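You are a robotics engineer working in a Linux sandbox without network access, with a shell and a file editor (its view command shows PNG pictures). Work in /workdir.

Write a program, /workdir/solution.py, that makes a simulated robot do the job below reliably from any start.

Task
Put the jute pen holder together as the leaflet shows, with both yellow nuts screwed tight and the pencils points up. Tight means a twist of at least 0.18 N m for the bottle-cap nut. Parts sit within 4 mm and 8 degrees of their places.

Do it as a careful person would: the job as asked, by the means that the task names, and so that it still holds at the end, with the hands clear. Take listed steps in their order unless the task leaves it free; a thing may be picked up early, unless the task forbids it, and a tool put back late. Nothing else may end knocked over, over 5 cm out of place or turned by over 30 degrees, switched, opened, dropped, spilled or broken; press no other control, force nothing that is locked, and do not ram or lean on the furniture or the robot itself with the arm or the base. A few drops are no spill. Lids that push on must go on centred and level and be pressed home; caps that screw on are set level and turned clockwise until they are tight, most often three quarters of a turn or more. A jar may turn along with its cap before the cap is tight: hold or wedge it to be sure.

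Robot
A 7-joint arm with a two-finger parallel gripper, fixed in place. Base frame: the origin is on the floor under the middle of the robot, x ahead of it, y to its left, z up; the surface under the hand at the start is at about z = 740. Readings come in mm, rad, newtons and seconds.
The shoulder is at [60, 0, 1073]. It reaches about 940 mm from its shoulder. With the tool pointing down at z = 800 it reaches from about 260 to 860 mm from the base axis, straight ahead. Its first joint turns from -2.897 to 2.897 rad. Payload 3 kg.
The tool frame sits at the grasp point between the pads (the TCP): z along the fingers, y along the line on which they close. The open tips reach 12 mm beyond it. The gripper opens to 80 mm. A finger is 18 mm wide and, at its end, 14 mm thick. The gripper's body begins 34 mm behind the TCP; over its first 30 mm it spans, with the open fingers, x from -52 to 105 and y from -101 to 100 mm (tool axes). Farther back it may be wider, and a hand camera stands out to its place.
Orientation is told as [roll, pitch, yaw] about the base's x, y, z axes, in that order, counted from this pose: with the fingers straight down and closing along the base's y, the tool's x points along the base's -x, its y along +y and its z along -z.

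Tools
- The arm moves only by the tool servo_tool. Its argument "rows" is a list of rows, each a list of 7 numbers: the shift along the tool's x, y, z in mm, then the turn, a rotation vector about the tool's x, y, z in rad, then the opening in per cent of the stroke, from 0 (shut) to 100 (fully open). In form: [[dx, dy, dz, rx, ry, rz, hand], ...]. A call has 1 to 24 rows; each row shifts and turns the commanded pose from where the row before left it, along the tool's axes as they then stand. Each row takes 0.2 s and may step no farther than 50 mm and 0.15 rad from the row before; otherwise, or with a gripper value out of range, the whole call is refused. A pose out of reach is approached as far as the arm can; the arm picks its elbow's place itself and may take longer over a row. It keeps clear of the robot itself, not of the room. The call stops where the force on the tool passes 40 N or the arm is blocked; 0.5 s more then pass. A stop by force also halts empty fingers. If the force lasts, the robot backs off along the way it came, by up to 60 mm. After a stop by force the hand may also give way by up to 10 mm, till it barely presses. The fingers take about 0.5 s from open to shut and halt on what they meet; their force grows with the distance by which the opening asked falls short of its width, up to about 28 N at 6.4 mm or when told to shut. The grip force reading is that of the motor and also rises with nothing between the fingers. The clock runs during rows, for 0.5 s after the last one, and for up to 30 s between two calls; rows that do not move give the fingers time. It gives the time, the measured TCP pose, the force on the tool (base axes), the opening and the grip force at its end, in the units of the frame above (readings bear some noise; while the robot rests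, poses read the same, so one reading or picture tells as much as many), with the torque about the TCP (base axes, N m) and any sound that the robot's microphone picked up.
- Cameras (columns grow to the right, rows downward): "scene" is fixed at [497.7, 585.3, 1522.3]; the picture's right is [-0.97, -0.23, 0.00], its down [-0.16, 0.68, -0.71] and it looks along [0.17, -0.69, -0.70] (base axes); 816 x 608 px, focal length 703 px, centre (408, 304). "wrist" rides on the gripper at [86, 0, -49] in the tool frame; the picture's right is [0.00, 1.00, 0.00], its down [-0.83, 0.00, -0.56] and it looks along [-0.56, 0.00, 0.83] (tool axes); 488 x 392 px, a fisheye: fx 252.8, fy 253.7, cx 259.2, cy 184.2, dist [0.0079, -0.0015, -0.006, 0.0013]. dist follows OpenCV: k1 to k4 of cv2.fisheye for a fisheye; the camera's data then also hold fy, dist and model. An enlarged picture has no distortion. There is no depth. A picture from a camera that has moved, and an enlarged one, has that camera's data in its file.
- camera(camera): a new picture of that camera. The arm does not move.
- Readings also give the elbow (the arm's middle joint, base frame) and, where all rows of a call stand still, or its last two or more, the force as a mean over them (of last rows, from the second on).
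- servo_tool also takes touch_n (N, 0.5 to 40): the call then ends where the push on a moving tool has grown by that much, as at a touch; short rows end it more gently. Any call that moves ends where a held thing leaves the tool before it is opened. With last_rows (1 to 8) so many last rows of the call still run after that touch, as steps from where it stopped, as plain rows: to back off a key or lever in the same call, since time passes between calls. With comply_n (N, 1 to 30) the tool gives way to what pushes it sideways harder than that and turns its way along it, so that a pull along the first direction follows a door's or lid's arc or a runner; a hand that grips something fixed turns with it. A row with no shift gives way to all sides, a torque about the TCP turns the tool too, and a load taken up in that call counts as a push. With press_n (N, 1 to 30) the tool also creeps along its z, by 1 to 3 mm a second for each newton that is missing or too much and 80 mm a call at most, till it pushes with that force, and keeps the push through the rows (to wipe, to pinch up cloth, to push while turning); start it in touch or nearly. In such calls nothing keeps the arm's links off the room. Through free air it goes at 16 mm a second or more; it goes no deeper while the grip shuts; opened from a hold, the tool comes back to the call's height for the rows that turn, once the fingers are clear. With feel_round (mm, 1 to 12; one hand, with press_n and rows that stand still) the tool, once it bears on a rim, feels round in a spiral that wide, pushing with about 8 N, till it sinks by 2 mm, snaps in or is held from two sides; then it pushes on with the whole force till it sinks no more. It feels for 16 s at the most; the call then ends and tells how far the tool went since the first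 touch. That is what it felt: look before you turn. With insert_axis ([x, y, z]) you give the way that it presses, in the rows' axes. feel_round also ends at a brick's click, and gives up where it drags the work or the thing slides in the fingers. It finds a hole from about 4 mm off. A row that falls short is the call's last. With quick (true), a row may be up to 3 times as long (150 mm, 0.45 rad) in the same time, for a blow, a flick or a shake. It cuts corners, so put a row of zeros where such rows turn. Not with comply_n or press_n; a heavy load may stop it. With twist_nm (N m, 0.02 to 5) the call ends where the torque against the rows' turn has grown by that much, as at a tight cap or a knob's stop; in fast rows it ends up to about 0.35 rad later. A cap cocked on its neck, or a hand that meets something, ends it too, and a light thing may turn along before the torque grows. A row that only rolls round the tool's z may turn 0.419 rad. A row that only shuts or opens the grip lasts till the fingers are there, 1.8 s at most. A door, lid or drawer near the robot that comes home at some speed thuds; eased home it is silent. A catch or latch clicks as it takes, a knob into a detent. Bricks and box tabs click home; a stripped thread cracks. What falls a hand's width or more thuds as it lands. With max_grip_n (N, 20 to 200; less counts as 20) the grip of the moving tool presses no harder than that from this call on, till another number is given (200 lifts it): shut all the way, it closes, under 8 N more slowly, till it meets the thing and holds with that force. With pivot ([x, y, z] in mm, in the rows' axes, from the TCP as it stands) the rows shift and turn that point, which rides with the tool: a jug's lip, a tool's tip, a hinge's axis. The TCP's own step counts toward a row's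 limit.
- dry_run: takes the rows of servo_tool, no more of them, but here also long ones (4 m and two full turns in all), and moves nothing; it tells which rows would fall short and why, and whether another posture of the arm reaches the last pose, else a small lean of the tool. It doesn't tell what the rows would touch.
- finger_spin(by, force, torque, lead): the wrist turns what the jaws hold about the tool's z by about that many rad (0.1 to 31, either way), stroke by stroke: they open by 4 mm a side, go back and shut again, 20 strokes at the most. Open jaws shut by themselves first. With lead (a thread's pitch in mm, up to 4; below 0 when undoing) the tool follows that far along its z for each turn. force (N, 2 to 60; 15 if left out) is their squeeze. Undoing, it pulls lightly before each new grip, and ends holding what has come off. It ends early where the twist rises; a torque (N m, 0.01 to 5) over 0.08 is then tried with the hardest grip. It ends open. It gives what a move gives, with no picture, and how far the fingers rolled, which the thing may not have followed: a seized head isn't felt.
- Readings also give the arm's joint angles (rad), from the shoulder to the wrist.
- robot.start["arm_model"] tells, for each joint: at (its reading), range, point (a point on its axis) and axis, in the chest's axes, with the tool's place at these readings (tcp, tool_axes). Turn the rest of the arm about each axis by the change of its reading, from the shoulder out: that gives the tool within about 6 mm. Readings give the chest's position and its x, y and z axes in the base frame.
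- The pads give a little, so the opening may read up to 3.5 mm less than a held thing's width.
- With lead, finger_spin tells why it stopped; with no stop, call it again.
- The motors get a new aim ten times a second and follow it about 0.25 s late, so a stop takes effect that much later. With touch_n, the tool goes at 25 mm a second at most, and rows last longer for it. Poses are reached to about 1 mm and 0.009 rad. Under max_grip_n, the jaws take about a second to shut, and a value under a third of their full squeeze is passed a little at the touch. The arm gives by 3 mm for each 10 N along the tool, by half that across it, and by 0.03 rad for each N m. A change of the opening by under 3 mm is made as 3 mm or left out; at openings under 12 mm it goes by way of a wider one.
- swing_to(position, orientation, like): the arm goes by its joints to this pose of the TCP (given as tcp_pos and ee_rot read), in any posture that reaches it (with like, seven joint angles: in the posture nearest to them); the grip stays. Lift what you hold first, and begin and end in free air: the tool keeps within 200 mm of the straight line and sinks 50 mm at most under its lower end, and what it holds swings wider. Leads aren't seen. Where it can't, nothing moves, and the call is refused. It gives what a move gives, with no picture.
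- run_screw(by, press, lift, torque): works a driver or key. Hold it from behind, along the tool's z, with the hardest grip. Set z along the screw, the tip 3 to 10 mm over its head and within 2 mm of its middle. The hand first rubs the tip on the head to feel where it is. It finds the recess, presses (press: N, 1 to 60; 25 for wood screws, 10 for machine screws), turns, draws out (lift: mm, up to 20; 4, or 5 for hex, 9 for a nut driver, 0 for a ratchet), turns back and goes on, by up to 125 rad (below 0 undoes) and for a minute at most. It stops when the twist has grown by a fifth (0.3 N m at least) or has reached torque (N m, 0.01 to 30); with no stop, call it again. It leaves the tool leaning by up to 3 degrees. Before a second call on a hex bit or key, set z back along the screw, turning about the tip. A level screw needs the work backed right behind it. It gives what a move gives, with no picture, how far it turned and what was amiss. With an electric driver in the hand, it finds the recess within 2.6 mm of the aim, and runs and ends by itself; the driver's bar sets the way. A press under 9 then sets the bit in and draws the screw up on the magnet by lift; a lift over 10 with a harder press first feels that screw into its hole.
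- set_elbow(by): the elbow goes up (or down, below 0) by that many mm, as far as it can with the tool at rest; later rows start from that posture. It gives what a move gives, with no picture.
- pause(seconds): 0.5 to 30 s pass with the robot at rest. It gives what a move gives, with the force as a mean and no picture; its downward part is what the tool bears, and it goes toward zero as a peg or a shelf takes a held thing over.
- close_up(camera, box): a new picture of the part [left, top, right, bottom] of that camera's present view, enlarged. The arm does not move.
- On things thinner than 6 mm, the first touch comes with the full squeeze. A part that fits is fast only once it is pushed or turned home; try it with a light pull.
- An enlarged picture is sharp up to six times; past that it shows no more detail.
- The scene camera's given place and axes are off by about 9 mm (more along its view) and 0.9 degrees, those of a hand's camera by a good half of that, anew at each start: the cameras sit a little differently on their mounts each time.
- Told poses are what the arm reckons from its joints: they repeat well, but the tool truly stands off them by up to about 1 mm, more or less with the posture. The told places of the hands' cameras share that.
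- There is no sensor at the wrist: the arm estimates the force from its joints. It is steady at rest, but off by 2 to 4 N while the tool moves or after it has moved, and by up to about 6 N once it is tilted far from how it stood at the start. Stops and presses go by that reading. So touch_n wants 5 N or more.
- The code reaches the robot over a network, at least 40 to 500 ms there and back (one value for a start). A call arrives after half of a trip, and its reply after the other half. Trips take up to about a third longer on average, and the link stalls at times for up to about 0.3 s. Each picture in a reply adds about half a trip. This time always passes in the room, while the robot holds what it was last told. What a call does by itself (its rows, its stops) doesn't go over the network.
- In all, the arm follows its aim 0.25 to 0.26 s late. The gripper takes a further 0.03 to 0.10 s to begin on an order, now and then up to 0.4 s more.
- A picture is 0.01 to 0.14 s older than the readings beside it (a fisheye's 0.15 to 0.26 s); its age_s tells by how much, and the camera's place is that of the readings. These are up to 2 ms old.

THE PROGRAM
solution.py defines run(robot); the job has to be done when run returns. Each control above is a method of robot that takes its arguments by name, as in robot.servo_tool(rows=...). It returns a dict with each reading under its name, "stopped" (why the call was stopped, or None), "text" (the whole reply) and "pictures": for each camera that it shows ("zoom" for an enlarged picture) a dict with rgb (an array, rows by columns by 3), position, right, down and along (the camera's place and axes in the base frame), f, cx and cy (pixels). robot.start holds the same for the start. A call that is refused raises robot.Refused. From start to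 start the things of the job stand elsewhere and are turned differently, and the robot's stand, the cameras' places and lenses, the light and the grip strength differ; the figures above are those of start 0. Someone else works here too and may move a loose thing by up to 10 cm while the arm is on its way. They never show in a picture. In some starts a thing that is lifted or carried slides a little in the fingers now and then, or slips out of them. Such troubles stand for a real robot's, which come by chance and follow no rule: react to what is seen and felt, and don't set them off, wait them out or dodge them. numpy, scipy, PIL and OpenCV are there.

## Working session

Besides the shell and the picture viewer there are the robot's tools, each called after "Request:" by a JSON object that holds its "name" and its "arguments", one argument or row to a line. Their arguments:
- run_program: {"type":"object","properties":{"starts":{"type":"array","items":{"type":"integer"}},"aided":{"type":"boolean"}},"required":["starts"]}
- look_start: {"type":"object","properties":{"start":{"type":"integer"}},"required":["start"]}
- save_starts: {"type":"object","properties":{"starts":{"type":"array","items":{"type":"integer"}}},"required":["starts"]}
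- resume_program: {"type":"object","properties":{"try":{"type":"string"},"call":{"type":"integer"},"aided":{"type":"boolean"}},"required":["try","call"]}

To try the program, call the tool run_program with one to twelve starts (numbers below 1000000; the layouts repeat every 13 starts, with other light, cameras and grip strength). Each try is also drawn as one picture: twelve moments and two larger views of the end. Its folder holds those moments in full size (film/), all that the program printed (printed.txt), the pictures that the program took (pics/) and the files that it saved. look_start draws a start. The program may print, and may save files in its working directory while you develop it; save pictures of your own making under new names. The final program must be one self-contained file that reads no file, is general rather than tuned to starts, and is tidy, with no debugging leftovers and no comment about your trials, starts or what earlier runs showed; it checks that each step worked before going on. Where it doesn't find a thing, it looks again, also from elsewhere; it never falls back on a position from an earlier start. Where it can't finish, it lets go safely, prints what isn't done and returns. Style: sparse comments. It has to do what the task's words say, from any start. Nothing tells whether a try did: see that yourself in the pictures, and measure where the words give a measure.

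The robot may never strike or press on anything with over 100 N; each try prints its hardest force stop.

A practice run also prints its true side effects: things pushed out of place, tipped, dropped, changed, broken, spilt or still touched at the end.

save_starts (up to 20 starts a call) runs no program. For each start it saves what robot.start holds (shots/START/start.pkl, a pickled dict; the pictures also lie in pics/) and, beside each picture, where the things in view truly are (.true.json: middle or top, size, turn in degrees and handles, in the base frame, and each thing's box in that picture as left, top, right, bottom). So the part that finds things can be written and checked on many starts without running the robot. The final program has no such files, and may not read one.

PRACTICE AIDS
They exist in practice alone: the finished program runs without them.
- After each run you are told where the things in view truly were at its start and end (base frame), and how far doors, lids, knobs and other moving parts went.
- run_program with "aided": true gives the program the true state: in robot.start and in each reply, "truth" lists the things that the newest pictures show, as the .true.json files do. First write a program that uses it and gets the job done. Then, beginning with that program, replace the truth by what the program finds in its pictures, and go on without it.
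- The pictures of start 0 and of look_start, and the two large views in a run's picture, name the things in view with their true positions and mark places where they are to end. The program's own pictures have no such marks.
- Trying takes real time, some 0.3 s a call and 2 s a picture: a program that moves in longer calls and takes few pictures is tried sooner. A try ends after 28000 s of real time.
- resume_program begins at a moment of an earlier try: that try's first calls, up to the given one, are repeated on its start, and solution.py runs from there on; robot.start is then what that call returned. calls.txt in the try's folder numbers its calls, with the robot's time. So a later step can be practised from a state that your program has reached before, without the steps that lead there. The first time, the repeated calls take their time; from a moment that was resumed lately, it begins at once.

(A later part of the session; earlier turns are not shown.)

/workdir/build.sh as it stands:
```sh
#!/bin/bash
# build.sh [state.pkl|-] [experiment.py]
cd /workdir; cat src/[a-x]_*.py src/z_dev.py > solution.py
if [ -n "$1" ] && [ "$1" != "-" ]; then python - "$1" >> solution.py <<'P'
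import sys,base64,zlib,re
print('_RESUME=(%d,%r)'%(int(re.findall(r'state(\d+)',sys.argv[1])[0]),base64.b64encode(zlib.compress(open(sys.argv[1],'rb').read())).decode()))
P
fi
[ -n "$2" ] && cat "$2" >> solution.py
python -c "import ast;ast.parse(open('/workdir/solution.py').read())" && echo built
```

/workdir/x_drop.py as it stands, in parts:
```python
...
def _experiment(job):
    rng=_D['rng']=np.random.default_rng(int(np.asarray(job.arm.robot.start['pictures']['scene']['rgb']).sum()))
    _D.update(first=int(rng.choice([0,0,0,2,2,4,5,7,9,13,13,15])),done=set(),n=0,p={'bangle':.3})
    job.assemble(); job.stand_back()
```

```bash
cd /workdir && grep -v "truth err\|STATE\|sh 0.[0-2]" $(ls -d runs/*start309 | tail -1)/log.txt | cut -c1-150 | tail -n +24
```

```text
[ 539  907.0]   passed foot 68.2
[ 540  908.9]       move ok err [ 0.1   0.5  -0.38] mrad [0. 0. 0.] F [1.1, -0.6, 2.9] touch
[ 541  910.3]       move ok err [0.3  0.2  0.52] mrad [-0. -1.  1.] F [0.6, -0.3, 3.8] touch
[ 541  910.3]   lowered foot 50.5 F [0.6, -0.3, 3.8]
[ 544  917.8]       grip (58,) -> 58.4 0.0 F [0.2, 0.5, 0.0]
[ 547  920.5]     fit blue divider   sh 0.67 d [-0.49 -0.69  0.34] deg [ 0. -0. 12.] 0.1s
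[ 547  920.5]     fit blue divider   sh 0.69 d [-0.39 -0.48  0.4 ] deg [ 0.5 -0.4  0.1] 0.2s
[ 547  920.5]   traced True
[ 547  920.5] === STEP straighten the orange divider [33. 16. 48.]
[ 548  920.5]     fit orange divider sh 0.70 d [-2.09 -2.27 -0.12] deg [ 0.  -0.  15.9] 0.1s
[ 548  920.5]     fit orange divider sh 0.57 d [10.23  4.41 -0.02] deg [ 0.   0.  15.9] 0.1s
[ 553  932.0]     fit orange divider sh 0.85 d [ 0.26 -0.05  0.15] deg [ 0.  -0.  -0.1] 0.1s
[ 555  936.5]       move ok err [-0.17  0.03  0.01] mrad [-1. -0.  0.] F [1.2, 0.0, 2.0] touch
[ 556  937.8]       grip (-10,) -> 3.7 27.1 F [1.4, 0.0, 1.9]
[ 558  942.1]       grip (18,) -> 17.7 0.1 F [0.7, -1.0, 0.6]
[ 560  945.1] === STEP straighten the orange divider [33. 16. 48.]
[ 561  945.1]     fit orange divider sh 0.84 d [-0.81  0.68  0.04] deg [-0.  -0.   0.6] 0.1s
[ 561  945.1] === STEP straighten the blue divider [33. 16. 48.]
[ 562  945.1]     fit blue divider   sh 0.88 d [-1.7  -0.26  0.24] deg [ 0.  -0.  -3.9] 0.1s
[ 566  952.8]     fit blue divider   sh 0.71 d [-0.09 -0.21 -0.08] deg [ 0. -0. -0.] 0.1s
[ 568  958.3]       move ok err [-0.01  0.44  0.92] mrad [-1. -8. -4.] F [0.3, -0.8, 1.6] touch
[ 569  959.5]       grip (36,) -> 49.5 27.0 F [1.2, -0.4, 2.0]
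[ 571  962.9]       grip (64,) -> 64.4 0.1 F [0.5, -0.5, 0.3]
[ 573  965.8] === STEP straighten the blue divider [33. 16. 48.]
[ 574  965.8]     fit blue divider   sh 0.75 d [ 0.34 -0.94  0.09] deg [ 0. -0. -0.] 0.1s
[ 574  965.8] === STEP straighten the orange divider [33. 16. 48.]
[ 575  965.8]     fit orange divider sh 0.72 d [ 0.39 -0.9   0.01] deg [ 0.   0.  -5.4] 0.1s
[ 575  965.8]     fit orange divider sh 0.47 d [-6.11  4.08 -0.01] deg [ 0.  -0.  -4.4] 0.1s
[ 575  965.8]     fit orange divider sh 0.55 d [ 8.9   6.37 -0.04] deg [-0.  -0.  -5.1] 0.1s
[ 580  976.5]     fit orange divider sh 0.83 d [ 0.29 -0.31  0.02] deg [-0.   0.   0.3] 0.1s
[ 582  981.0]       move ok err [-0.01  0.23 -0.79] mrad [ 3. -2. -3.] F [-0.1, -0.4, 1.0] touch
[ 583  982.2]       grip (-10,) -> 3.7 26.5 F [0.1, -0.3, 1.0]
[ 585  985.6]       grip (18,) -> 17.7 0.2 F [2.1, 0.0, -0.8]
[ 587  988.7] === STEP straighten the orange divider [33. 16. 48.]
[ 588  988.7]     fit orange divider sh 0.81 d [-0.18  0.49 -0.05] deg [-0.   0.  -0.2] 0.1s
[ 589  992.5]       move ok err [-0.2  0.1  0.2] mrad [0. 0. 0.] F [0.3, -0.6, -1.0] touch
```

```bash
cd /workdir && sed -i 's/\[0,0,0,2,2,4,5,7,9,13,13,15\]/[0,0,0,2,2,4,4,5,7,9,13,13,19]/' x_drop.py && ./build.sh - x_drop.py
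```

```text
built
```

Request:
{"name": "run_program", "arguments": {
  "starts": [89,90,91,92,93,94,95,96,97,98,99,100],
  "aided": true
}}

```text
start 89: the program ran to its end; ended at 1451 s after 872 calls; force stops 0; side effects: none; picture: runs/039_start89/film.png
truly, at the start (base frame, mm): marble pen holder base middle [566.0, 252.0, 773.0], turned -97.0 degrees; tall twine-wound can middle [400.0, 438.0, 798.0], turned -172.0 degrees; short twine-wound can middle [432.0, 538.0, 775.0], turned 77.0 degrees; white cotton reel middle [580.0, 511.0, 757.0], turned -33.0 degrees; white cotton reel middle [484.0, 396.0, 757.0], turned 178.0 degrees; plywood yoke middle [680.0, 243.0, 758.0], turned -95.0 degrees; red bangle middle [348.0, 220.0, 746.0], turned 129.0 degrees; green bangle middle [375.0, 71.0, 746.0], turned 172.0 degrees; green bangle middle [769.0, 17.0, 746.0], turned -63.0 degrees; red bangle middle [483.0, 56.0, 746.0], turned 164.0 degrees; orange divider middle [661.0, 451.0, 772.0], turned -95.0 degrees; blue divider middle [704.0, 447.0, 772.0], turned -95.0 degrees; red colouring pencil middle [637.0, 27.0, 758.0], turned 175.0 degrees; yellow colouring pencil middle [671.0, 24.0, 758.0], turned -5.0 degrees; blue colouring pencil middle [600.0, 30.0, 758.0], turned -5.0 degrees; bottle-cap nut middle [565.0, 426.0, 747.0], turned -174.0 degrees
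truly, at the end (base frame, mm): marble pen holder base middle [565.0, 252.0, 773.0], turned -97.0 degrees; tall twine-wound can middle [585.0, 283.0, 816.0], turned 171.0 degrees; short twine-wound can middle [577.0, 218.0, 793.0], turned 61.0 degrees; white cotton reel middle [568.0, 146.0, 775.0], turned -130.0 degrees; white cotton reel middle [594.0, 354.0, 775.0], turned 180.0 degrees; plywood yoke middle [582.0, 250.0, 794.0], turned -97.0 degrees; red bangle middle [585.0, 283.0, 803.0], turned 113.0 degrees; green bangle middle [578.0, 218.0, 803.0], turned 104.0 degrees; green bangle middle [584.0, 283.0, 815.0], turned -40.0 degrees; red bangle middle [576.0, 218.0, 815.0], turned 97.0 degrees; orange divider middle [577.0, 217.0, 816.0], turned -97.0 degrees; blue divider middle [576.0, 217.0, 816.0], turned -7.0 degrees; red colouring pencil middle [529.0, 299.0, 828.0], turned -96.0 degrees; yellow colouring pencil middle [524.0, 257.0, 828.0], turned 69.0 degrees; blue colouring pencil middle [520.0, 215.0, 828.0], turned 62.0 degrees; bottle-cap nut middle [593.0, 354.0, 804.0], turned 157.0 degrees
Trying to fit the orange divider: the orange divider slipped out.
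Trying to fit the blue divider: the blue divider is not to be found.
Trying to fit the blue divider: the blue divider slipped out.
Trying to fit the red pencil: the red pencil slipped out.
Trying to fit the yellow pencil: the yellow pencil slipped out.
calls 872 clock 1451.3 left 0 setbacks 5

start 90: the program ran to its end; ended at 1451 s after 768 calls; force stops 0; side effects: none; picture: runs/039_start90/film.png
truly, at the start (base frame, mm): marble pen holder base middle [534.0, 326.0, 773.0], turned -84.0 degrees; tall twine-wound can middle [434.0, 558.0, 798.0], turned -88.0 degrees; short twine-wound can middle [532.0, 551.0, 775.0], turned -34.0 degrees; white cotton reel middle [301.0, 450.0, 757.0], turned -87.0 degrees; white cotton reel middle [316.0, 539.0, 757.0], turned 3.0 degrees; plywood yoke middle [678.0, 336.0, 758.0], turned -87.0 degrees; red bangle middle [464.0, 84.0, 746.0], turned -85.0 degrees; green bangle middle [360.0, 181.0, 746.0], turned 138.0 degrees; green bangle middle [323.0, 71.0, 746.0], turned 148.0 degrees; red bangle middle [554.0, 128.0, 746.0], turned -120.0 degrees; orange divider middle [629.0, 539.0, 772.0], turned -87.0 degrees; blue divider middle [673.0, 541.0, 772.0], turned -87.0 degrees; red colouring pencil middle [667.0, 116.0, 758.0], turned -177.0 degrees; yellow colouring pencil middle [701.0, 118.0, 758.0], turned 3.0 degrees; blue colouring pencil middle [629.0, 114.0, 758.0], turned 3.0 degrees; bottle-cap nut middle [665.0, 643.0, 747.0], turned -3.0 degrees
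truly, at the end (base frame, mm): marble pen holder base middle [534.0, 327.0, 773.0], turned -84.0 degrees; tall twine-wound can middle [545.0, 360.0, 816.0], turned -108.0 degrees; short twine-wound can middle [554.0, 295.0, 793.0], turned -55.0 degrees; white cotton reel middle [538.0, 432.0, 775.0], turned -90.0 degrees; white cotton reel middle [562.0, 224.0, 775.0], turned -90.0 degrees; plywood yoke middle [550.0, 327.0, 794.0], turned -84.0 degrees; red bangle middle [546.0, 359.0, 803.0], turned -60.0 degrees; green bangle middle [545.0, 360.0, 815.0], turned 144.0 degrees; green bangle middle [553.0, 296.0, 803.0], turned 89.0 degrees; red bangle middle [556.0, 296.0, 815.0], turned 162.0 degrees; orange divider middle [555.0, 296.0, 816.0], turned -83.0 degrees; blue divider middle [555.0, 296.0, 816.0], turned 7.0 degrees; red colouring pencil middle [488.0, 363.0, 828.0], turned -161.0 degrees; yellow colouring pencil middle [493.0, 322.0, 828.0], turned -119.0 degrees; blue colouring pencil middle [498.0, 281.0, 828.0], turned 70.0 degrees; bottle-cap nut middle [538.0, 433.0, 804.0], turned 165.0 degrees
Trying to fit the blue divider: the blue divider slipped out.
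Trying to fit the red pencil: the red pencil slipped out.
Trying to fit the yellow pencil: the yellow pencil slipped out.
calls 768 clock 1451.2 left 0 setbacks 3

start 91: the program ran to its end; ended at 1480 s after 767 calls; force stops 0; side effects: none; picture: runs/039_start91/film.png
truly, at the start (base frame, mm): marble pen holder base middle [678.0, -79.0, 773.0], turned -136.0 degrees; tall twine-wound can middle [807.0, 162.0, 798.0], turned -94.0 degrees; short twine-wound can middle [900.0, 121.0, 775.0], turned -110.0 degrees; white cotton reel middle [697.0, 173.0, 757.0], turned -174.0 degrees; white cotton reel middle [531.0, -177.0, 757.0], turned 7.0 degrees; plywood yoke middle [764.0, -166.0, 758.0], turned -134.0 degrees; red bangle middle [349.0, -275.0, 746.0], turned -34.0 degrees; green bangle middle [675.0, -253.0, 746.0], turned 59.0 degrees; green bangle middle [418.0, -29.0, 746.0], turned 107.0 degrees; red bangle middle [680.0, -404.0, 746.0], turned -27.0 degrees; orange divider middle [879.0, 7.0, 772.0], turned -134.0 degrees; blue divider middle [911.0, -23.0, 772.0], turned -134.0 degrees; red colouring pencil middle [594.0, -307.0, 758.0], turned 136.0 degrees; yellow colouring pencil middle [617.0, -334.0, 758.0], turned -44.0 degrees; blue colouring pencil middle [567.0, -281.0, 758.0], turned -44.0 degrees; bottle-cap nut middle [494.0, 71.0, 747.0], turned -160.0 degrees
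truly, at the end (base frame, mm): marble pen holder base middle [678.0, -78.0, 773.0], turned -136.0 degrees; tall twine-wound can middle [712.0, -67.0, 816.0], turned -110.0 degrees; short twine-wound can middle [665.0, -113.0, 793.0], turned 174.0 degrees; white cotton reel middle [613.0, -161.0, 775.0], turned 67.0 degrees; white cotton reel middle [765.0, -17.0, 775.0], turned 111.0 degrees; plywood yoke middle [688.0, -90.0, 794.0], turned -137.0 degrees; red bangle middle [712.0, -67.0, 803.0], turned 23.0 degrees; green bangle middle [712.0, -66.0, 815.0], turned 163.0 degrees; green bangle middle [665.0, -112.0, 803.0], turned 10.0 degrees; red bangle middle [664.0, -114.0, 815.0], turned 43.0 degrees; orange divider middle [665.0, -114.0, 816.0], turned -136.0 degrees; blue divider middle [665.0, -114.0, 816.0], turned -47.0 degrees; red colouring pencil middle [680.0, -19.0, 828.0], turned -38.0 degrees; yellow colouring pencil middle [649.0, -48.0, 828.0], turned 29.0 degrees; blue colouring pencil middle [619.0, -75.0, 829.0], turned 29.0 degrees; bottle-cap nut middle [613.0, -162.0, 804.0], turned 126.0 degrees
Trying to fit the short can: the short can slipped out.
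Trying to fit the reel: the reel slipped out.
Trying to fit the nut: the nut slipped out.
Trying to fit the red bangle: the red bangle slipped out.
Trying to fit the red bangle: the red bangle slipped out.
calls 767 clock 1479.7 left 0 setbacks 5

start 92: the program ran to its end; ended at 1349 s after 773 calls; force stops 0; side effects: none; picture: runs/039_start92/film.png
truly, at the start (base frame, mm): marble pen holder base middle [281.0, -543.0, 773.0], turned 176.0 degrees; tall twine-wound can middle [551.0, -402.0, 798.0], turned 43.0 degrees; short twine-wound can middle [478.0, -555.0, 775.0], turned -91.0 degrees; white cotton reel middle [353.0, -367.0, 757.0], turned 56.0 degrees; white cotton reel middle [553.0, -591.0, 757.0], turned 168.0 degrees; plywood yoke middle [278.0, -686.0, 758.0], turned 178.0 degrees; red bangle middle [113.0, -444.0, 746.0], turned -2.0 degrees; green bangle middle [68.0, -548.0, 746.0], turned 11.0 degrees; green bangle middle [-15.0, -701.0, 746.0], turned -96.0 degrees; red bangle middle [129.0, -315.0, 746.0], turned 60.0 degrees; orange divider middle [485.0, -658.0, 772.0], turned 178.0 degrees; blue divider middle [483.0, -702.0, 772.0], turned 178.0 degrees; red colouring pencil middle [60.0, -653.0, 758.0], turned 88.0 degrees; yellow colouring pencil middle [59.0, -688.0, 758.0], turned -92.0 degrees; blue colouring pencil middle [62.0, -616.0, 758.0], turned -92.0 degrees; bottle-cap nut middle [264.0, -408.0, 747.0], turned 65.0 degrees
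truly, at the end (base frame, mm): marble pen holder base middle [281.0, -543.0, 773.0], turned 176.0 degrees; tall twine-wound can middle [313.0, -561.0, 816.0], turned -1.0 degrees; short twine-wound can middle [247.0, -555.0, 793.0], turned -94.0 degrees; white cotton reel middle [384.0, -566.0, 775.0], turned 62.0 degrees; white cotton reel middle [176.0, -551.0, 775.0], turned -148.0 degrees; plywood yoke middle [280.0, -558.0, 794.0], turned 176.0 degrees; red bangle middle [246.0, -556.0, 815.0], turned -66.0 degrees; green bangle middle [246.0, -556.0, 803.0], turned -14.0 degrees; green bangle middle [313.0, -561.0, 815.0], turned -9.0 degrees; red bangle middle [313.0, -560.0, 803.0], turned 76.0 degrees; orange divider middle [247.0, -555.0, 816.0], turned 176.0 degrees; blue divider middle [247.0, -556.0, 816.0], turned -93.0 degrees; red colouring pencil middle [326.0, -504.0, 828.0], turned -65.0 degrees; yellow colouring pencil middle [284.0, -502.0, 828.0], turned -30.0 degrees; blue colouring pencil middle [243.0, -499.0, 828.0], turned -37.0 degrees; bottle-cap nut middle [176.0, -551.0, 804.0], turned 75.0 degrees
Trying to fit the short can: the short can slipped out.
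Trying to fit the tall can: the tall can slipped out.
Trying to fit the yoke: the yoke slipped out.
Trying to fit the nut: the nut slipped out.
Trying to fit the nut: the nut slipped out.
calls 773 clock 1348.7 left 0 setbacks 5

start 93: the program ran to its end; ended at 3406 s after 1637 calls; force stops 0; side effects: none; picture: runs/039_start93/film.png
truly, at the start (base frame, mm): marble pen holder base middle [613.0, 289.0, 773.0], turned -101.0 degrees; tall twine-wound can middle [614.0, 502.0, 798.0], turned -72.0 degrees; short twine-wound can middle [371.0, 407.0, 775.0], turned 125.0 degrees; white cotton reel middle [592.0, 582.0, 757.0], turned -76.0 degrees; white cotton reel middle [758.0, 528.0, 757.0], turned 46.0 degrees; plywood yoke middle [729.0, 244.0, 758.0], turned -95.0 degrees; red bangle middle [524.0, -23.0, 746.0], turned -152.0 degrees; green bangle middle [406.0, -7.0, 746.0], turned -159.0 degrees; green bangle middle [404.0, 96.0, 746.0], turned 97.0 degrees; red bangle middle [535.0, 75.0, 746.0], turned 17.0 degrees; orange divider middle [711.0, 451.0, 772.0], turned -95.0 degrees; blue divider middle [755.0, 447.0, 772.0], turned -95.0 degrees; red colouring pencil middle [685.0, 27.0, 758.0], turned 175.0 degrees; yellow colouring pencil middle [720.0, 24.0, 758.0], turned -5.0 degrees; blue colouring pencil middle [648.0, 31.0, 758.0], turned -5.0 degrees; bottle-cap nut middle [479.0, 209.0, 747.0], turned -11.0 degrees
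truly, at the end (base frame, mm): marble pen holder base middle [612.0, 290.0, 773.0], turned -102.0 degrees; tall twine-wound can middle [634.0, 319.0, 816.0], turned -85.0 degrees; short twine-wound can middle [621.0, 255.0, 793.0], turned 103.0 degrees; white cotton reel middle [650.0, 390.0, 775.0], turned 72.0 degrees; white cotton reel middle [606.0, 185.0, 775.0], turned 17.0 degrees; plywood yoke middle [628.0, 286.0, 794.0], turned -102.0 degrees; red bangle middle [633.0, 318.0, 803.0], turned -112.0 degrees; green bangle middle [622.0, 254.0, 803.0], turned 119.0 degrees; green bangle middle [633.0, 318.0, 815.0], turned 106.0 degrees; red bangle middle [621.0, 254.0, 815.0], turned -60.0 degrees; orange divider middle [620.0, 254.0, 816.0], turned 78.0 degrees; blue divider middle [749.0, 402.0, 751.0], turned 166.0 degrees; red colouring pencil middle [685.0, 27.0, 758.0], turned 175.0 degrees; yellow colouring pencil middle [720.0, 24.0, 758.0], turned -5.0 degrees; blue colouring pencil middle [448.0, -255.0, 744.0], turned -116.0 degrees; bottle-cap nut middle [606.0, 184.0, 804.0], turned -76.0 degrees
Trying to fit the reel: the reel slipped out.
Trying to fit the green bangle: the green bangle slipped out.
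Trying to fit the red bangle: the red bangle slipped out.
Trying to fit the orange divider: the orange divider slipped out.
Trying to fit the orange divider: the orange divider is not to be found.
Trying to fit the orange divider: the orange divider is not to be found.
Trying to fit the orange divider: the orange divider is not to be found.
Trying to fit the blue divider: the blue divider slipped out.
Trying to fit the blue divider: the blue divider is not to be found.
Trying to fit the blue divider: the blue divider is not to be found.
Trying to fit the blue divider: the blue divider is not to be found.
Trying to fit the blue divider: the blue divider is not to be found.
Trying to fit the blue divider: the blue divider cannot be gripped where it is.
Trying to fit the blue divider: the blue divider is not to be found.
Trying to fit the blue divider: the blue divider cannot be gripped where it is.
f, *a, **k)
  File "solution.py", line 1834, in search
    raise Setback(f"the {kind} is not to be found")
          ~~~~~~~^^^^^^^^^^^^^^^^^^^^^^^^^^^^^^^^^^
  File "solution.py", line 2549, in _sb
    if _S[n] > _LIM[0] or _S["clock"] > _LIM[1]: raise KeyboardInterrupt("dev abort")
                                                 ^^^^^^^^^^^^^^^^^^^^^^^^^^^^^^^^^^^^
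KeyboardInterrupt: dev abort

calls 1637 clock 3405.7 left 7 setbacks 16

start 94: the program ran to its end; ended at 1220 s after 777 calls; force stops 0; side effects: none; picture: runs/039_start94/film.png
truly, at the start (base frame, mm): marble pen holder base middle [508.0, 405.0, 773.0], turned -88.0 degrees; tall twine-wound can middle [293.0, 559.0, 798.0], turned -110.0 degrees; short twine-wound can middle [367.0, 645.0, 775.0], turned -180.0 degrees; white cotton reel middle [336.0, 451.0, 757.0], turned 21.0 degrees; white cotton reel middle [377.0, 229.0, 757.0], turned -142.0 degrees; plywood yoke middle [662.0, 361.0, 758.0], turned -90.0 degrees; red bangle middle [325.0, 367.0, 746.0], turned 68.0 degrees; green bangle middle [311.0, 167.0, 746.0], turned 179.0 degrees; green bangle middle [449.0, 170.0, 746.0], turned 99.0 degrees; red bangle middle [781.0, 153.0, 746.0], turned 171.0 degrees; orange divider middle [626.0, 567.0, 772.0], turned -90.0 degrees; blue divider middle [670.0, 566.0, 772.0], turned -90.0 degrees; red colouring pencil middle [636.0, 142.0, 758.0], turned 180.0 degrees; yellow colouring pencil middle [670.0, 142.0, 758.0], turned 0.0 degrees; blue colouring pencil middle [598.0, 142.0, 758.0], turned 0.0 degrees; bottle-cap nut middle [472.0, 706.0, 747.0], turned -72.0 degrees
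truly, at the end (base frame, mm): marble pen holder base middle [506.0, 406.0, 773.0], turned -88.0 degrees; tall twine-wound can middle [521.0, 440.0, 816.0], turned -138.0 degrees; short twine-wound can middle [524.0, 374.0, 793.0], turned 140.0 degrees; white cotton reel middle [525.0, 302.0, 775.0], turned -87.0 degrees; white cotton reel middle [520.0, 512.0, 775.0], turned -131.0 degrees; plywood yoke middle [522.0, 406.0, 794.0], turned -89.0 degrees; red bangle middle [521.0, 439.0, 803.0], turned 60.0 degrees; green bangle middle [523.0, 373.0, 803.0], turned 102.0 degrees; green bangle middle [521.0, 439.0, 815.0], turned 121.0 degrees; red bangle middle [524.0, 374.0, 815.0], turned -137.0 degrees; orange divider middle [524.0, 372.0, 816.0], turned -89.0 degrees; blue divider middle [524.0, 372.0, 816.0], turned 2.0 degrees; red colouring pencil middle [460.0, 447.0, 829.0], turned -101.0 degrees; yellow colouring pencil middle [465.0, 405.0, 828.0], turned -68.0 degrees; blue colouring pencil middle [467.0, 362.0, 829.0], turned 30.0 degrees; bottle-cap nut middle [519.0, 511.0, 804.0], turned 78.0 degrees
Trying to fit the orange divider: the orange divider slipped out.
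Trying to fit the red pencil: the red pencil slipped out.
Trying to fit the yellow pencil: the yellow pencil slipped out.
Trying to fit the yellow pencil: the hand met something on its way down.
Trying to fit the blue pencil: the blue pencil slipped out.
calls 777 clock 1219.5 left 0 setbacks 5

start 95: the program ran to its end; ended at 1233 s after 786 calls; force stops 0; side effects: none; picture: runs/039_start95/film.png
truly, at the start (base frame, mm): marble pen holder base middle [488.0, 563.0, 773.0], turned -55.0 degrees; tall twine-wound can middle [261.0, 650.0, 798.0], turned -169.0 degrees; short twine-wound can middle [348.0, 542.0, 775.0], turned -25.0 degrees; white cotton reel middle [283.0, 441.0, 757.0], turned 63.0 degrees; white cotton reel middle [341.0, 744.0, 757.0], turned -2.0 degrees; plywood yoke middle [588.0, 630.0, 758.0], turned -52.0 degrees; red bangle middle [372.0, 332.0, 746.0], turned -95.0 degrees; green bangle middle [455.0, 266.0, 746.0], turned -116.0 degrees; green bangle middle [589.0, 413.0, 746.0], turned 35.0 degrees; red bangle middle [628.0, 328.0, 746.0], turned -116.0 degrees; orange divider middle [432.0, 769.0, 772.0], turned -52.0 degrees; blue divider middle [467.0, 796.0, 772.0], turned -52.0 degrees; red colouring pencil middle [704.0, 442.0, 758.0], turned -142.0 degrees; yellow colouring pencil middle [731.0, 463.0, 758.0], turned 38.0 degrees; blue colouring pencil middle [674.0, 419.0, 758.0], turned 38.0 degrees; bottle-cap nut middle [185.0, 744.0, 747.0], turned -125.0 degrees
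truly, at the end (base frame, mm): marble pen holder base middle [487.0, 564.0, 773.0], turned -56.0 degrees; tall twine-wound can middle [482.0, 599.0, 816.0], turned 179.0 degrees; short twine-wound can middle [518.0, 544.0, 793.0], turned -27.0 degrees; white cotton reel middle [440.0, 658.0, 775.0], turned 168.0 degrees; white cotton reel middle [559.0, 485.0, 775.0], turned 12.0 degrees; plywood yoke middle [501.0, 571.0, 794.0], turned -56.0 degrees; red bangle middle [482.0, 599.0, 803.0], turned -70.0 degrees; green bangle middle [519.0, 544.0, 803.0], turned -161.0 degrees; green bangle middle [482.0, 598.0, 815.0], turned 18.0 degrees; red bangle middle [519.0, 545.0, 815.0], turned -141.0 degrees; orange divider middle [518.0, 544.0, 816.0], turned 124.0 degrees; blue divider middle [518.0, 545.0, 816.0], turned 34.0 degrees; red colouring pencil middle [429.0, 575.0, 828.0], turned 37.0 degrees; yellow colouring pencil middle [453.0, 540.0, 828.0], turned 88.0 degrees; blue colouring pencil middle [477.0, 505.0, 828.0], turned 86.0 degrees; bottle-cap nut middle [440.0, 659.0, 804.0], turned 52.0 degrees
Trying to fit the short can: the short can slipped out.
Trying to fit the yoke: the yoke slipped out.
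Trying to fit the nut: the nut slipped out.
Trying to fit the nut: the nut slipped out.
Trying to fit the red bangle: the red bangle slipped out.
calls 786 clock 1233.2 left 0 setbacks 5

start 96: the program ran to its end; ended at 1551 s after 807 calls; force stops 0; side effects: none; picture: runs/039_start96/film.png
truly, at the start (base frame, mm): marble pen holder base middle [603.0, -232.0, 773.0], turned -136.0 degrees; tall twine-wound can middle [848.0, -15.0, 798.0], turned -98.0 degrees; short twine-wound can middle [656.0, 87.0, 775.0], turned -57.0 degrees; white cotton reel middle [949.0, -65.0, 757.0], turned -70.0 degrees; white cotton reel middle [612.0, -93.0, 757.0], turned 159.0 degrees; plywood yoke middle [737.0, -311.0, 758.0], turned -135.0 degrees; red bangle middle [277.0, -283.0, 746.0], turned -78.0 degrees; green bangle middle [418.0, -378.0, 746.0], turned -87.0 degrees; green bangle middle [411.0, -197.0, 746.0], turned 157.0 degrees; red bangle middle [636.0, -410.0, 746.0], turned 23.0 degrees; orange divider middle [857.0, -141.0, 772.0], turned -135.0 degrees; blue divider middle [888.0, -172.0, 772.0], turned -135.0 degrees; red colouring pencil middle [565.0, -449.0, 758.0], turned 135.0 degrees; yellow colouring pencil middle [589.0, -473.0, 758.0], turned -45.0 degrees; blue colouring pencil middle [538.0, -422.0, 758.0], turned -45.0 degrees; bottle-cap nut middle [704.0, 13.0, 747.0], turned -31.0 degrees
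truly, at the end (base frame, mm): marble pen holder base middle [603.0, -231.0, 773.0], turned -136.0 degrees; tall twine-wound can middle [639.0, -219.0, 816.0], turned -107.0 degrees; short twine-wound can middle [591.0, -265.0, 793.0], turned -93.0 degrees; white cotton reel middle [539.0, -314.0, 775.0], turned 107.0 degrees; white cotton reel middle [690.0, -170.0, 775.0], turned 169.0 degrees; plywood yoke middle [615.0, -243.0, 794.0], turned -136.0 degrees; red bangle middle [639.0, -220.0, 803.0], turned -43.0 degrees; green bangle middle [639.0, -218.0, 815.0], turned -53.0 degrees; green bangle middle [591.0, -265.0, 803.0], turned 90.0 degrees; red bangle middle [590.0, -266.0, 815.0], turned 6.0 degrees; orange divider middle [591.0, -265.0, 816.0], turned -137.0 degrees; blue divider middle [591.0, -265.0, 816.0], turned -46.0 degrees; red colouring pencil middle [605.0, -172.0, 828.0], turned -13.0 degrees; yellow colouring pencil middle [574.0, -202.0, 828.0], turned 12.0 degrees; blue colouring pencil middle [544.0, -230.0, 828.0], turned 11.0 degrees; bottle-cap nut middle [690.0, -170.0, 804.0], turned -44.0 degrees
Trying to fit the tall can: the tall can slipped out.
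Trying to fit the reel: the reel slipped out.
Trying to fit the nut: the nut slipped out.
Trying to fit the red bangle: the red bangle slipped out.
Trying to fit the green bangle: the green bangle slipped out.
calls 807 clock 1550.4 left 0 setbacks 5

start 97: the program ran to its end; ended at 1202 s after 696 calls; force stops 0; side effects: none; picture: runs/039_start97/film.png
truly, at the start (base frame, mm): marble pen holder base middle [517.0, 451.0, 773.0], turned -83.0 degrees; tall twine-wound can middle [303.0, 542.0, 798.0], turned 152.0 degrees; short twine-wound can middle [318.0, 667.0, 775.0], turned -55.0 degrees; white cotton reel middle [548.0, 632.0, 757.0], turned -8.0 degrees; white cotton reel middle [515.0, 710.0, 757.0], turned -127.0 degrees; plywood yoke middle [637.0, 457.0, 758.0], turned -88.0 degrees; red bangle middle [295.0, 454.0, 746.0], turned -94.0 degrees; green bangle middle [318.0, 342.0, 746.0], turned 82.0 degrees; green bangle middle [491.0, 187.0, 746.0], turned 69.0 degrees; red bangle middle [830.0, 216.0, 746.0], turned -9.0 degrees; orange divider middle [592.0, 660.0, 772.0], turned -88.0 degrees; blue divider middle [635.0, 662.0, 772.0], turned -88.0 degrees; red colouring pencil middle [622.0, 237.0, 758.0], turned -178.0 degrees; yellow colouring pencil middle [656.0, 238.0, 758.0], turned 2.0 degrees; blue colouring pencil middle [584.0, 235.0, 758.0], turned 2.0 degrees; bottle-cap nut middle [383.0, 531.0, 747.0], turned 92.0 degrees
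truly, at the end (base frame, mm): marble pen holder base middle [516.0, 451.0, 773.0], turned -84.0 degrees; tall twine-wound can middle [530.0, 486.0, 816.0], turned 129.0 degrees; white cotton reel middle [522.0, 557.0, 775.0], turned -102.0 degrees; plywood yoke middle [533.0, 453.0, 794.0], turned -84.0 degrees; red bangle middle [530.0, 486.0, 803.0], turned -108.0 degrees; green bangle middle [530.0, 487.0, 815.0], turned 150.0 degrees; blue divider middle [697.0, 621.0, 742.0], turned -175.0 degrees; red colouring pencil middle [622.0, 237.0, 758.0], turned -178.0 degrees; yellow colouring pencil middle [656.0, 238.0, 758.0], turned 2.0 degrees; blue colouring pencil middle [584.0, 235.0, 758.0], turned 2.0 degrees; bottle-cap nut middle [521.0, 557.0, 804.0], turned 42.0 degrees; bottle-cap nut middle [543.0, 348.0, 804.0], turned -167.0 degrees; pen holder leaflet middle [836.0, 555.0, 873.0], turned -97.0 degrees
Trying to fit the red bangle: the red bangle slipped out.
Trying to fit the green bangle: the green bangle slipped out.
Trying to fit the green bangle: the green bangle slipped out.
Trying to fit the blue divider: the blue divider slipped out.
Trying to fit the blue divider: the blue divider cannot be gripped where it is.
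Trying to fit the blue divider: the blue divider cannot be gripped where it is.
Trying to fit the blue divider: the blue divider cannot be gripped where it is.
Trying to fit the blue divider: the blue divider cannot be gripped where it is.
Trying to fit the blue divider: the blue divider cannot be gripped where it is.
Trying to fit the blue divider: the blue divider cannot be gripped where it is.
Trying to fit the blue divider: the blue divider cannot be gripped where it is.
Trying to fit the blue divider: the blue divider cannot be gripped where it is.
Trying to fit the blue divider: the blue divider cannot be gripped where it is.
calls 696 clock 1201.8 left 7 setbacks 13

start 98: the program ran to its end; ended at 1415 s after 748 calls; force stops 0; side effects: none; picture: runs/039_start98/film.png
truly, at the start (base frame, mm): marble pen holder base middle [531.0, 382.0, 773.0], turned -106.0 degrees; tall twine-wound can middle [620.0, 639.0, 798.0], turned -77.0 degrees; short twine-wound can middle [499.0, 581.0, 775.0], turned -118.0 degrees; white cotton reel middle [349.0, 494.0, 757.0], turned 67.0 degrees; white cotton reel middle [706.0, 609.0, 757.0], turned -147.0 degrees; plywood yoke middle [682.0, 325.0, 758.0], turned -94.0 degrees; red bangle middle [673.0, 217.0, 746.0], turned -72.0 degrees; green bangle middle [731.0, 22.0, 746.0], turned -91.0 degrees; green bangle middle [314.0, 57.0, 746.0], turned 83.0 degrees; red bangle middle [488.0, 158.0, 746.0], turned 93.0 degrees; orange divider middle [659.0, 532.0, 772.0], turned -94.0 degrees; blue divider middle [703.0, 529.0, 772.0], turned -94.0 degrees; red colouring pencil middle [644.0, 108.0, 758.0], turned 176.0 degrees; yellow colouring pencil middle [678.0, 105.0, 758.0],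 turned -4.0 degrees; blue colouring pencil middle [606.0, 110.0, 758.0], turned -4.0 degrees; bottle-cap nut middle [377.0, 386.0, 747.0], turned 40.0 degrees
truly, at the end (base frame, mm): marble pen holder base middle [530.0, 382.0, 773.0], turned -107.0 degrees; tall twine-wound can middle [555.0, 408.0, 816.0], turned -44.0 degrees; short twine-wound can middle [536.0, 346.0, 793.0], turned -136.0 degrees; white cotton reel middle [577.0, 478.0, 775.0], turned 40.0 degrees; plywood yoke middle [547.0, 377.0, 794.0], turned -107.0 degrees; red bangle middle [537.0, 345.0, 815.0], turned -78.0 degrees; green bangle middle [556.0, 408.0, 815.0], turned -57.0 degrees; green bangle middle [536.0, 345.0, 803.0], turned 6.0 degrees; red bangle middle [556.0, 406.0, 803.0], turned 116.0 degrees; orange divider middle [536.0, 347.0, 816.0], turned -107.0 degrees; blue divider middle [535.0, 347.0, 816.0], turned -17.0 degrees; red colouring pencil middle [503.0, 434.0, 828.0], turned -33.0 degrees; yellow colouring pencil middle [491.0, 393.0, 828.0], turned 40.0 degrees; blue colouring pencil middle [479.0, 353.0, 828.0], turned 76.0 degrees; bottle-cap nut middle [576.0, 478.0, 804.0], turned -70.0 degrees; bottle-cap nut middle [515.0, 277.0, 804.0], turned 81.0 degrees
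Trying to fit the reel: the reel has slid in the fingers.
Trying to fit the red pencil: the red pencil slipped out.
Trying to fit the yellow pencil: the yellow pencil slipped out.
Trying to fit the blue pencil: the blue pencil slipped out.
calls 748 clock 1414.8 left 0 setbacks 4

start 99: the program ran to its end; ended at 1333 s after 825 calls; force stops 0; side effects: none; picture: runs/039_start99/film.png
truly, at the start (base frame, mm): marble pen holder base middle [591.0, 185.0, 773.0], turned -89.0 degrees; tall twine-wound can middle [344.0, 453.0, 798.0], turned -23.0 degrees; short twine-wound can middle [596.0, 483.0, 775.0], turned -33.0 degrees; white cotton reel middle [702.0, 475.0, 757.0], turned -173.0 degrees; white cotton reel middle [415.0, 22.0, 757.0], turned -138.0 degrees; plywood yoke middle [708.0, 182.0, 758.0], turned -83.0 degrees; red bangle middle [527.0, -107.0, 746.0], turned -113.0 degrees; green bangle middle [513.0, -234.0, 746.0], turned -117.0 degrees; green bangle middle [419.0, 93.0, 746.0], turned -73.0 degrees; red bangle middle [624.0, -115.0, 746.0], turned 89.0 degrees; orange divider middle [647.0, 381.0, 772.0], turned -83.0 degrees; blue divider middle [690.0, 387.0, 772.0], turned -83.0 degrees; red colouring pencil middle [711.0, -39.0, 758.0], turned -173.0 degrees; yellow colouring pencil middle [745.0, -34.0, 758.0], turned 7.0 degrees; blue colouring pencil middle [673.0, -43.0, 758.0], turned 7.0 degrees; bottle-cap nut middle [404.0, 349.0, 747.0], turned -31.0 degrees
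truly, at the end (base frame, mm): marble pen holder base middle [590.0, 186.0, 773.0], turned -90.0 degrees; tall twine-wound can middle [606.0, 220.0, 816.0], turned 40.0 degrees; short twine-wound can middle [607.0, 153.0, 793.0], turned -34.0 degrees; white cotton reel middle [606.0, 82.0, 775.0], turned -105.0 degrees; white cotton reel middle [606.0, 291.0, 775.0], turned -3.0 degrees; plywood yoke middle [607.0, 187.0, 794.0], turned -90.0 degrees; red bangle middle [605.0, 219.0, 803.0], turned -82.0 degrees; green bangle middle [607.0, 220.0, 815.0], turned -60.0 degrees; green bangle middle [607.0, 154.0, 803.0], turned -132.0 degrees; red bangle middle [608.0, 154.0, 815.0], turned 69.0 degrees; orange divider middle [607.0, 154.0, 816.0], turned -90.0 degrees; blue divider middle [606.0, 153.0, 816.0], turned 0.0 degrees; red colouring pencil middle [548.0, 228.0, 828.0], turned 27.0 degrees; yellow colouring pencil middle [546.0, 185.0, 829.0], turned 57.0 degrees; blue colouring pencil middle [548.0, 144.0, 828.0], turned 52.0 degrees; bottle-cap nut middle [606.0, 291.0, 804.0], turned -52.0 degrees
Trying to fit the reel: the grip missed.
Trying to fit the reel: the reel slipped out.
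Trying to fit the reel: the reel slipped out.
Trying to fit the yoke: the yoke slipped out.
Trying to fit the nut: the nut slipped out.
Trying to fit the red bangle: the red bangle slipped out.
calls 825 clock 1333.0 left 0 setbacks 6

start 100: the program ran to its end; ended at 1430 s after 860 calls; force stops 0; side effects: none; picture: runs/039_start100/film.png
truly, at the start (base frame, mm): marble pen holder base middle [589.0, 275.0, 773.0], turned -83.0 degrees; tall twine-wound can middle [663.0, 498.0, 798.0], turned -116.0 degrees; short twine-wound can middle [444.0, 515.0, 775.0], turned -165.0 degrees; white cotton reel middle [590.0, 526.0, 757.0], turned -92.0 degrees; white cotton reel middle [827.0, 419.0, 757.0], turned 110.0 degrees; plywood yoke middle [772.0, 256.0, 758.0], turned -94.0 degrees; red bangle middle [422.0, 341.0, 746.0], turned -152.0 degrees; green bangle middle [404.0, 53.0, 746.0], turned -60.0 degrees; green bangle middle [617.0, 81.0, 746.0], turned 131.0 degrees; red bangle middle [493.0, -85.0, 746.0], turned -1.0 degrees; orange divider middle [749.0, 463.0, 772.0], turned -94.0 degrees; blue divider middle [793.0, 460.0, 772.0], turned -94.0 degrees; red colouring pencil middle [732.0, 39.0, 758.0], turned 176.0 degrees; yellow colouring pencil middle [766.0, 37.0, 758.0], turned -4.0 degrees; blue colouring pencil middle [695.0, 42.0, 758.0], turned -4.0 degrees; bottle-cap nut middle [482.0, 61.0, 747.0], turned -14.0 degrees
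truly, at the end (base frame, mm): marble pen holder base middle [588.0, 276.0, 773.0], turned -83.0 degrees; tall twine-wound can middle [600.0, 311.0, 816.0], turned -111.0 degrees; short twine-wound can middle [609.0, 244.0, 793.0], turned 147.0 degrees; white cotton reel middle [591.0, 382.0, 775.0], turned -155.0 degrees; white cotton reel middle [616.0, 173.0, 775.0], turned -62.0 degrees; plywood yoke middle [604.0, 278.0, 794.0], turned -84.0 degrees; red bangle middle [608.0, 244.0, 815.0], turned 124.0 degrees; green bangle middle [608.0, 245.0, 803.0], turned -115.0 degrees; green bangle middle [600.0, 311.0, 815.0], turned -102.0 degrees; red bangle middle [600.0, 310.0, 803.0], turned 36.0 degrees; orange divider middle [608.0, 243.0, 816.0], turned -83.0 degrees; blue divider middle [609.0, 244.0, 816.0], turned 7.0 degrees; red colouring pencil middle [542.0, 313.0, 828.0], turned 33.0 degrees; yellow colouring pencil middle [547.0, 270.0, 828.0], turned 64.0 degrees; blue colouring pencil middle [553.0, 230.0, 828.0], turned 58.0 degrees; bottle-cap nut middle [616.0, 173.0, 804.0], turned 4.0 degrees
Trying to fit the short can: the short can slipped out.
Trying to fit the tall can: the tall can slipped out.
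Trying to fit the nut: the nut slipped out.
Trying to fit the nut: the nut slipped out.
Trying to fit the green bangle: the green bangle slipped out.
calls 860 clock 1430.3 left 0 setbacks 5
```

```bash
cd /workdir && ls && wc -l src/*.py && cat build.sh && awk 'length>120' src/[a-x]_*.py | head
```

```text
an.py
build.sh
cal.pkl
dev.py
e1.py
e2.py
e3.py
e4.py
e5.py
e6.py
exp0.py
exp1.py
exp2.py
exp3.py
false.pkl
frames.pkl
im2.py
ims.py
layouts.pkl
light.pkl
mock.py
mont.py
pics
replay.py
runs
shots
solution.py
src
src_bak1
src_bak2
src_bak3
src_bak4
src_bak5
src_bak6
src_bak7
src_bak8
start0
sub.py
survey_load.py
survey_load2.py
t1.py
t_cal.py
t_cal2.py
t_clut.py
t_col.py
t_det.py
t_dim.py
t_dim2.py
t_div.py
t_div2.py
t_dry.py
t_exit.py
t_false.py
t_fb.py
t_fing.py
t_free.py
t_hand.py
t_hit.py
t_leaf.py
t_lie.py
t_light.py
t_map.py
t_marg.py
t_plan.py
t_reel.py
t_route.py
t_srch.py
t_stock.py
t_top.py
t_tum.py
t_tw.py
t_wb.py
t_x.py
t_y.py
tab.py
tl.py
v
wb.pkl
wd.py
x1.py
x_base.py
x_div.py
x_drop.py
x_lay.py
x_leaf.py
x_one.py
x_str.py
x_str2.py
   178 src/a_core.py
    65 src/b_view.py
   137 src/c_solid.py
    85 src/d_parts.py
   216 src/e_fit.py
   142 src/f_arm.py
   137 src/g_chart.py
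    88 src/g_world.py
   297 src/h_plan.py
   132 src/i_move.py
   391 src/j_scout.py
   531 src/k_job.py
   166 src/z_dev.py
  2565 total
#!/bin/bash
# build.sh [state.pkl|-] [experiment.py]
cd /workdir; cat src/[a-x]_*.py src/z_dev.py > solution.py
if [ -n "$1" ] && [ "$1" != "-" ]; then python - "$1" >> solution.py <<'P'
import sys,base64,zlib,re
print('_RESUME=(%d,%r)'%(int(re.findall(r'state(\d+)',sys.argv[1])[0]),base64.b64encode(zlib.compress(open(sys.argv[1],'rb').read())).decode()))
P
fi
[ -n "$2" ] && cat "$2" >> solution.py
python -c "import ast;ast.parse(open('/workdir/solution.py').read())" && echo built
```

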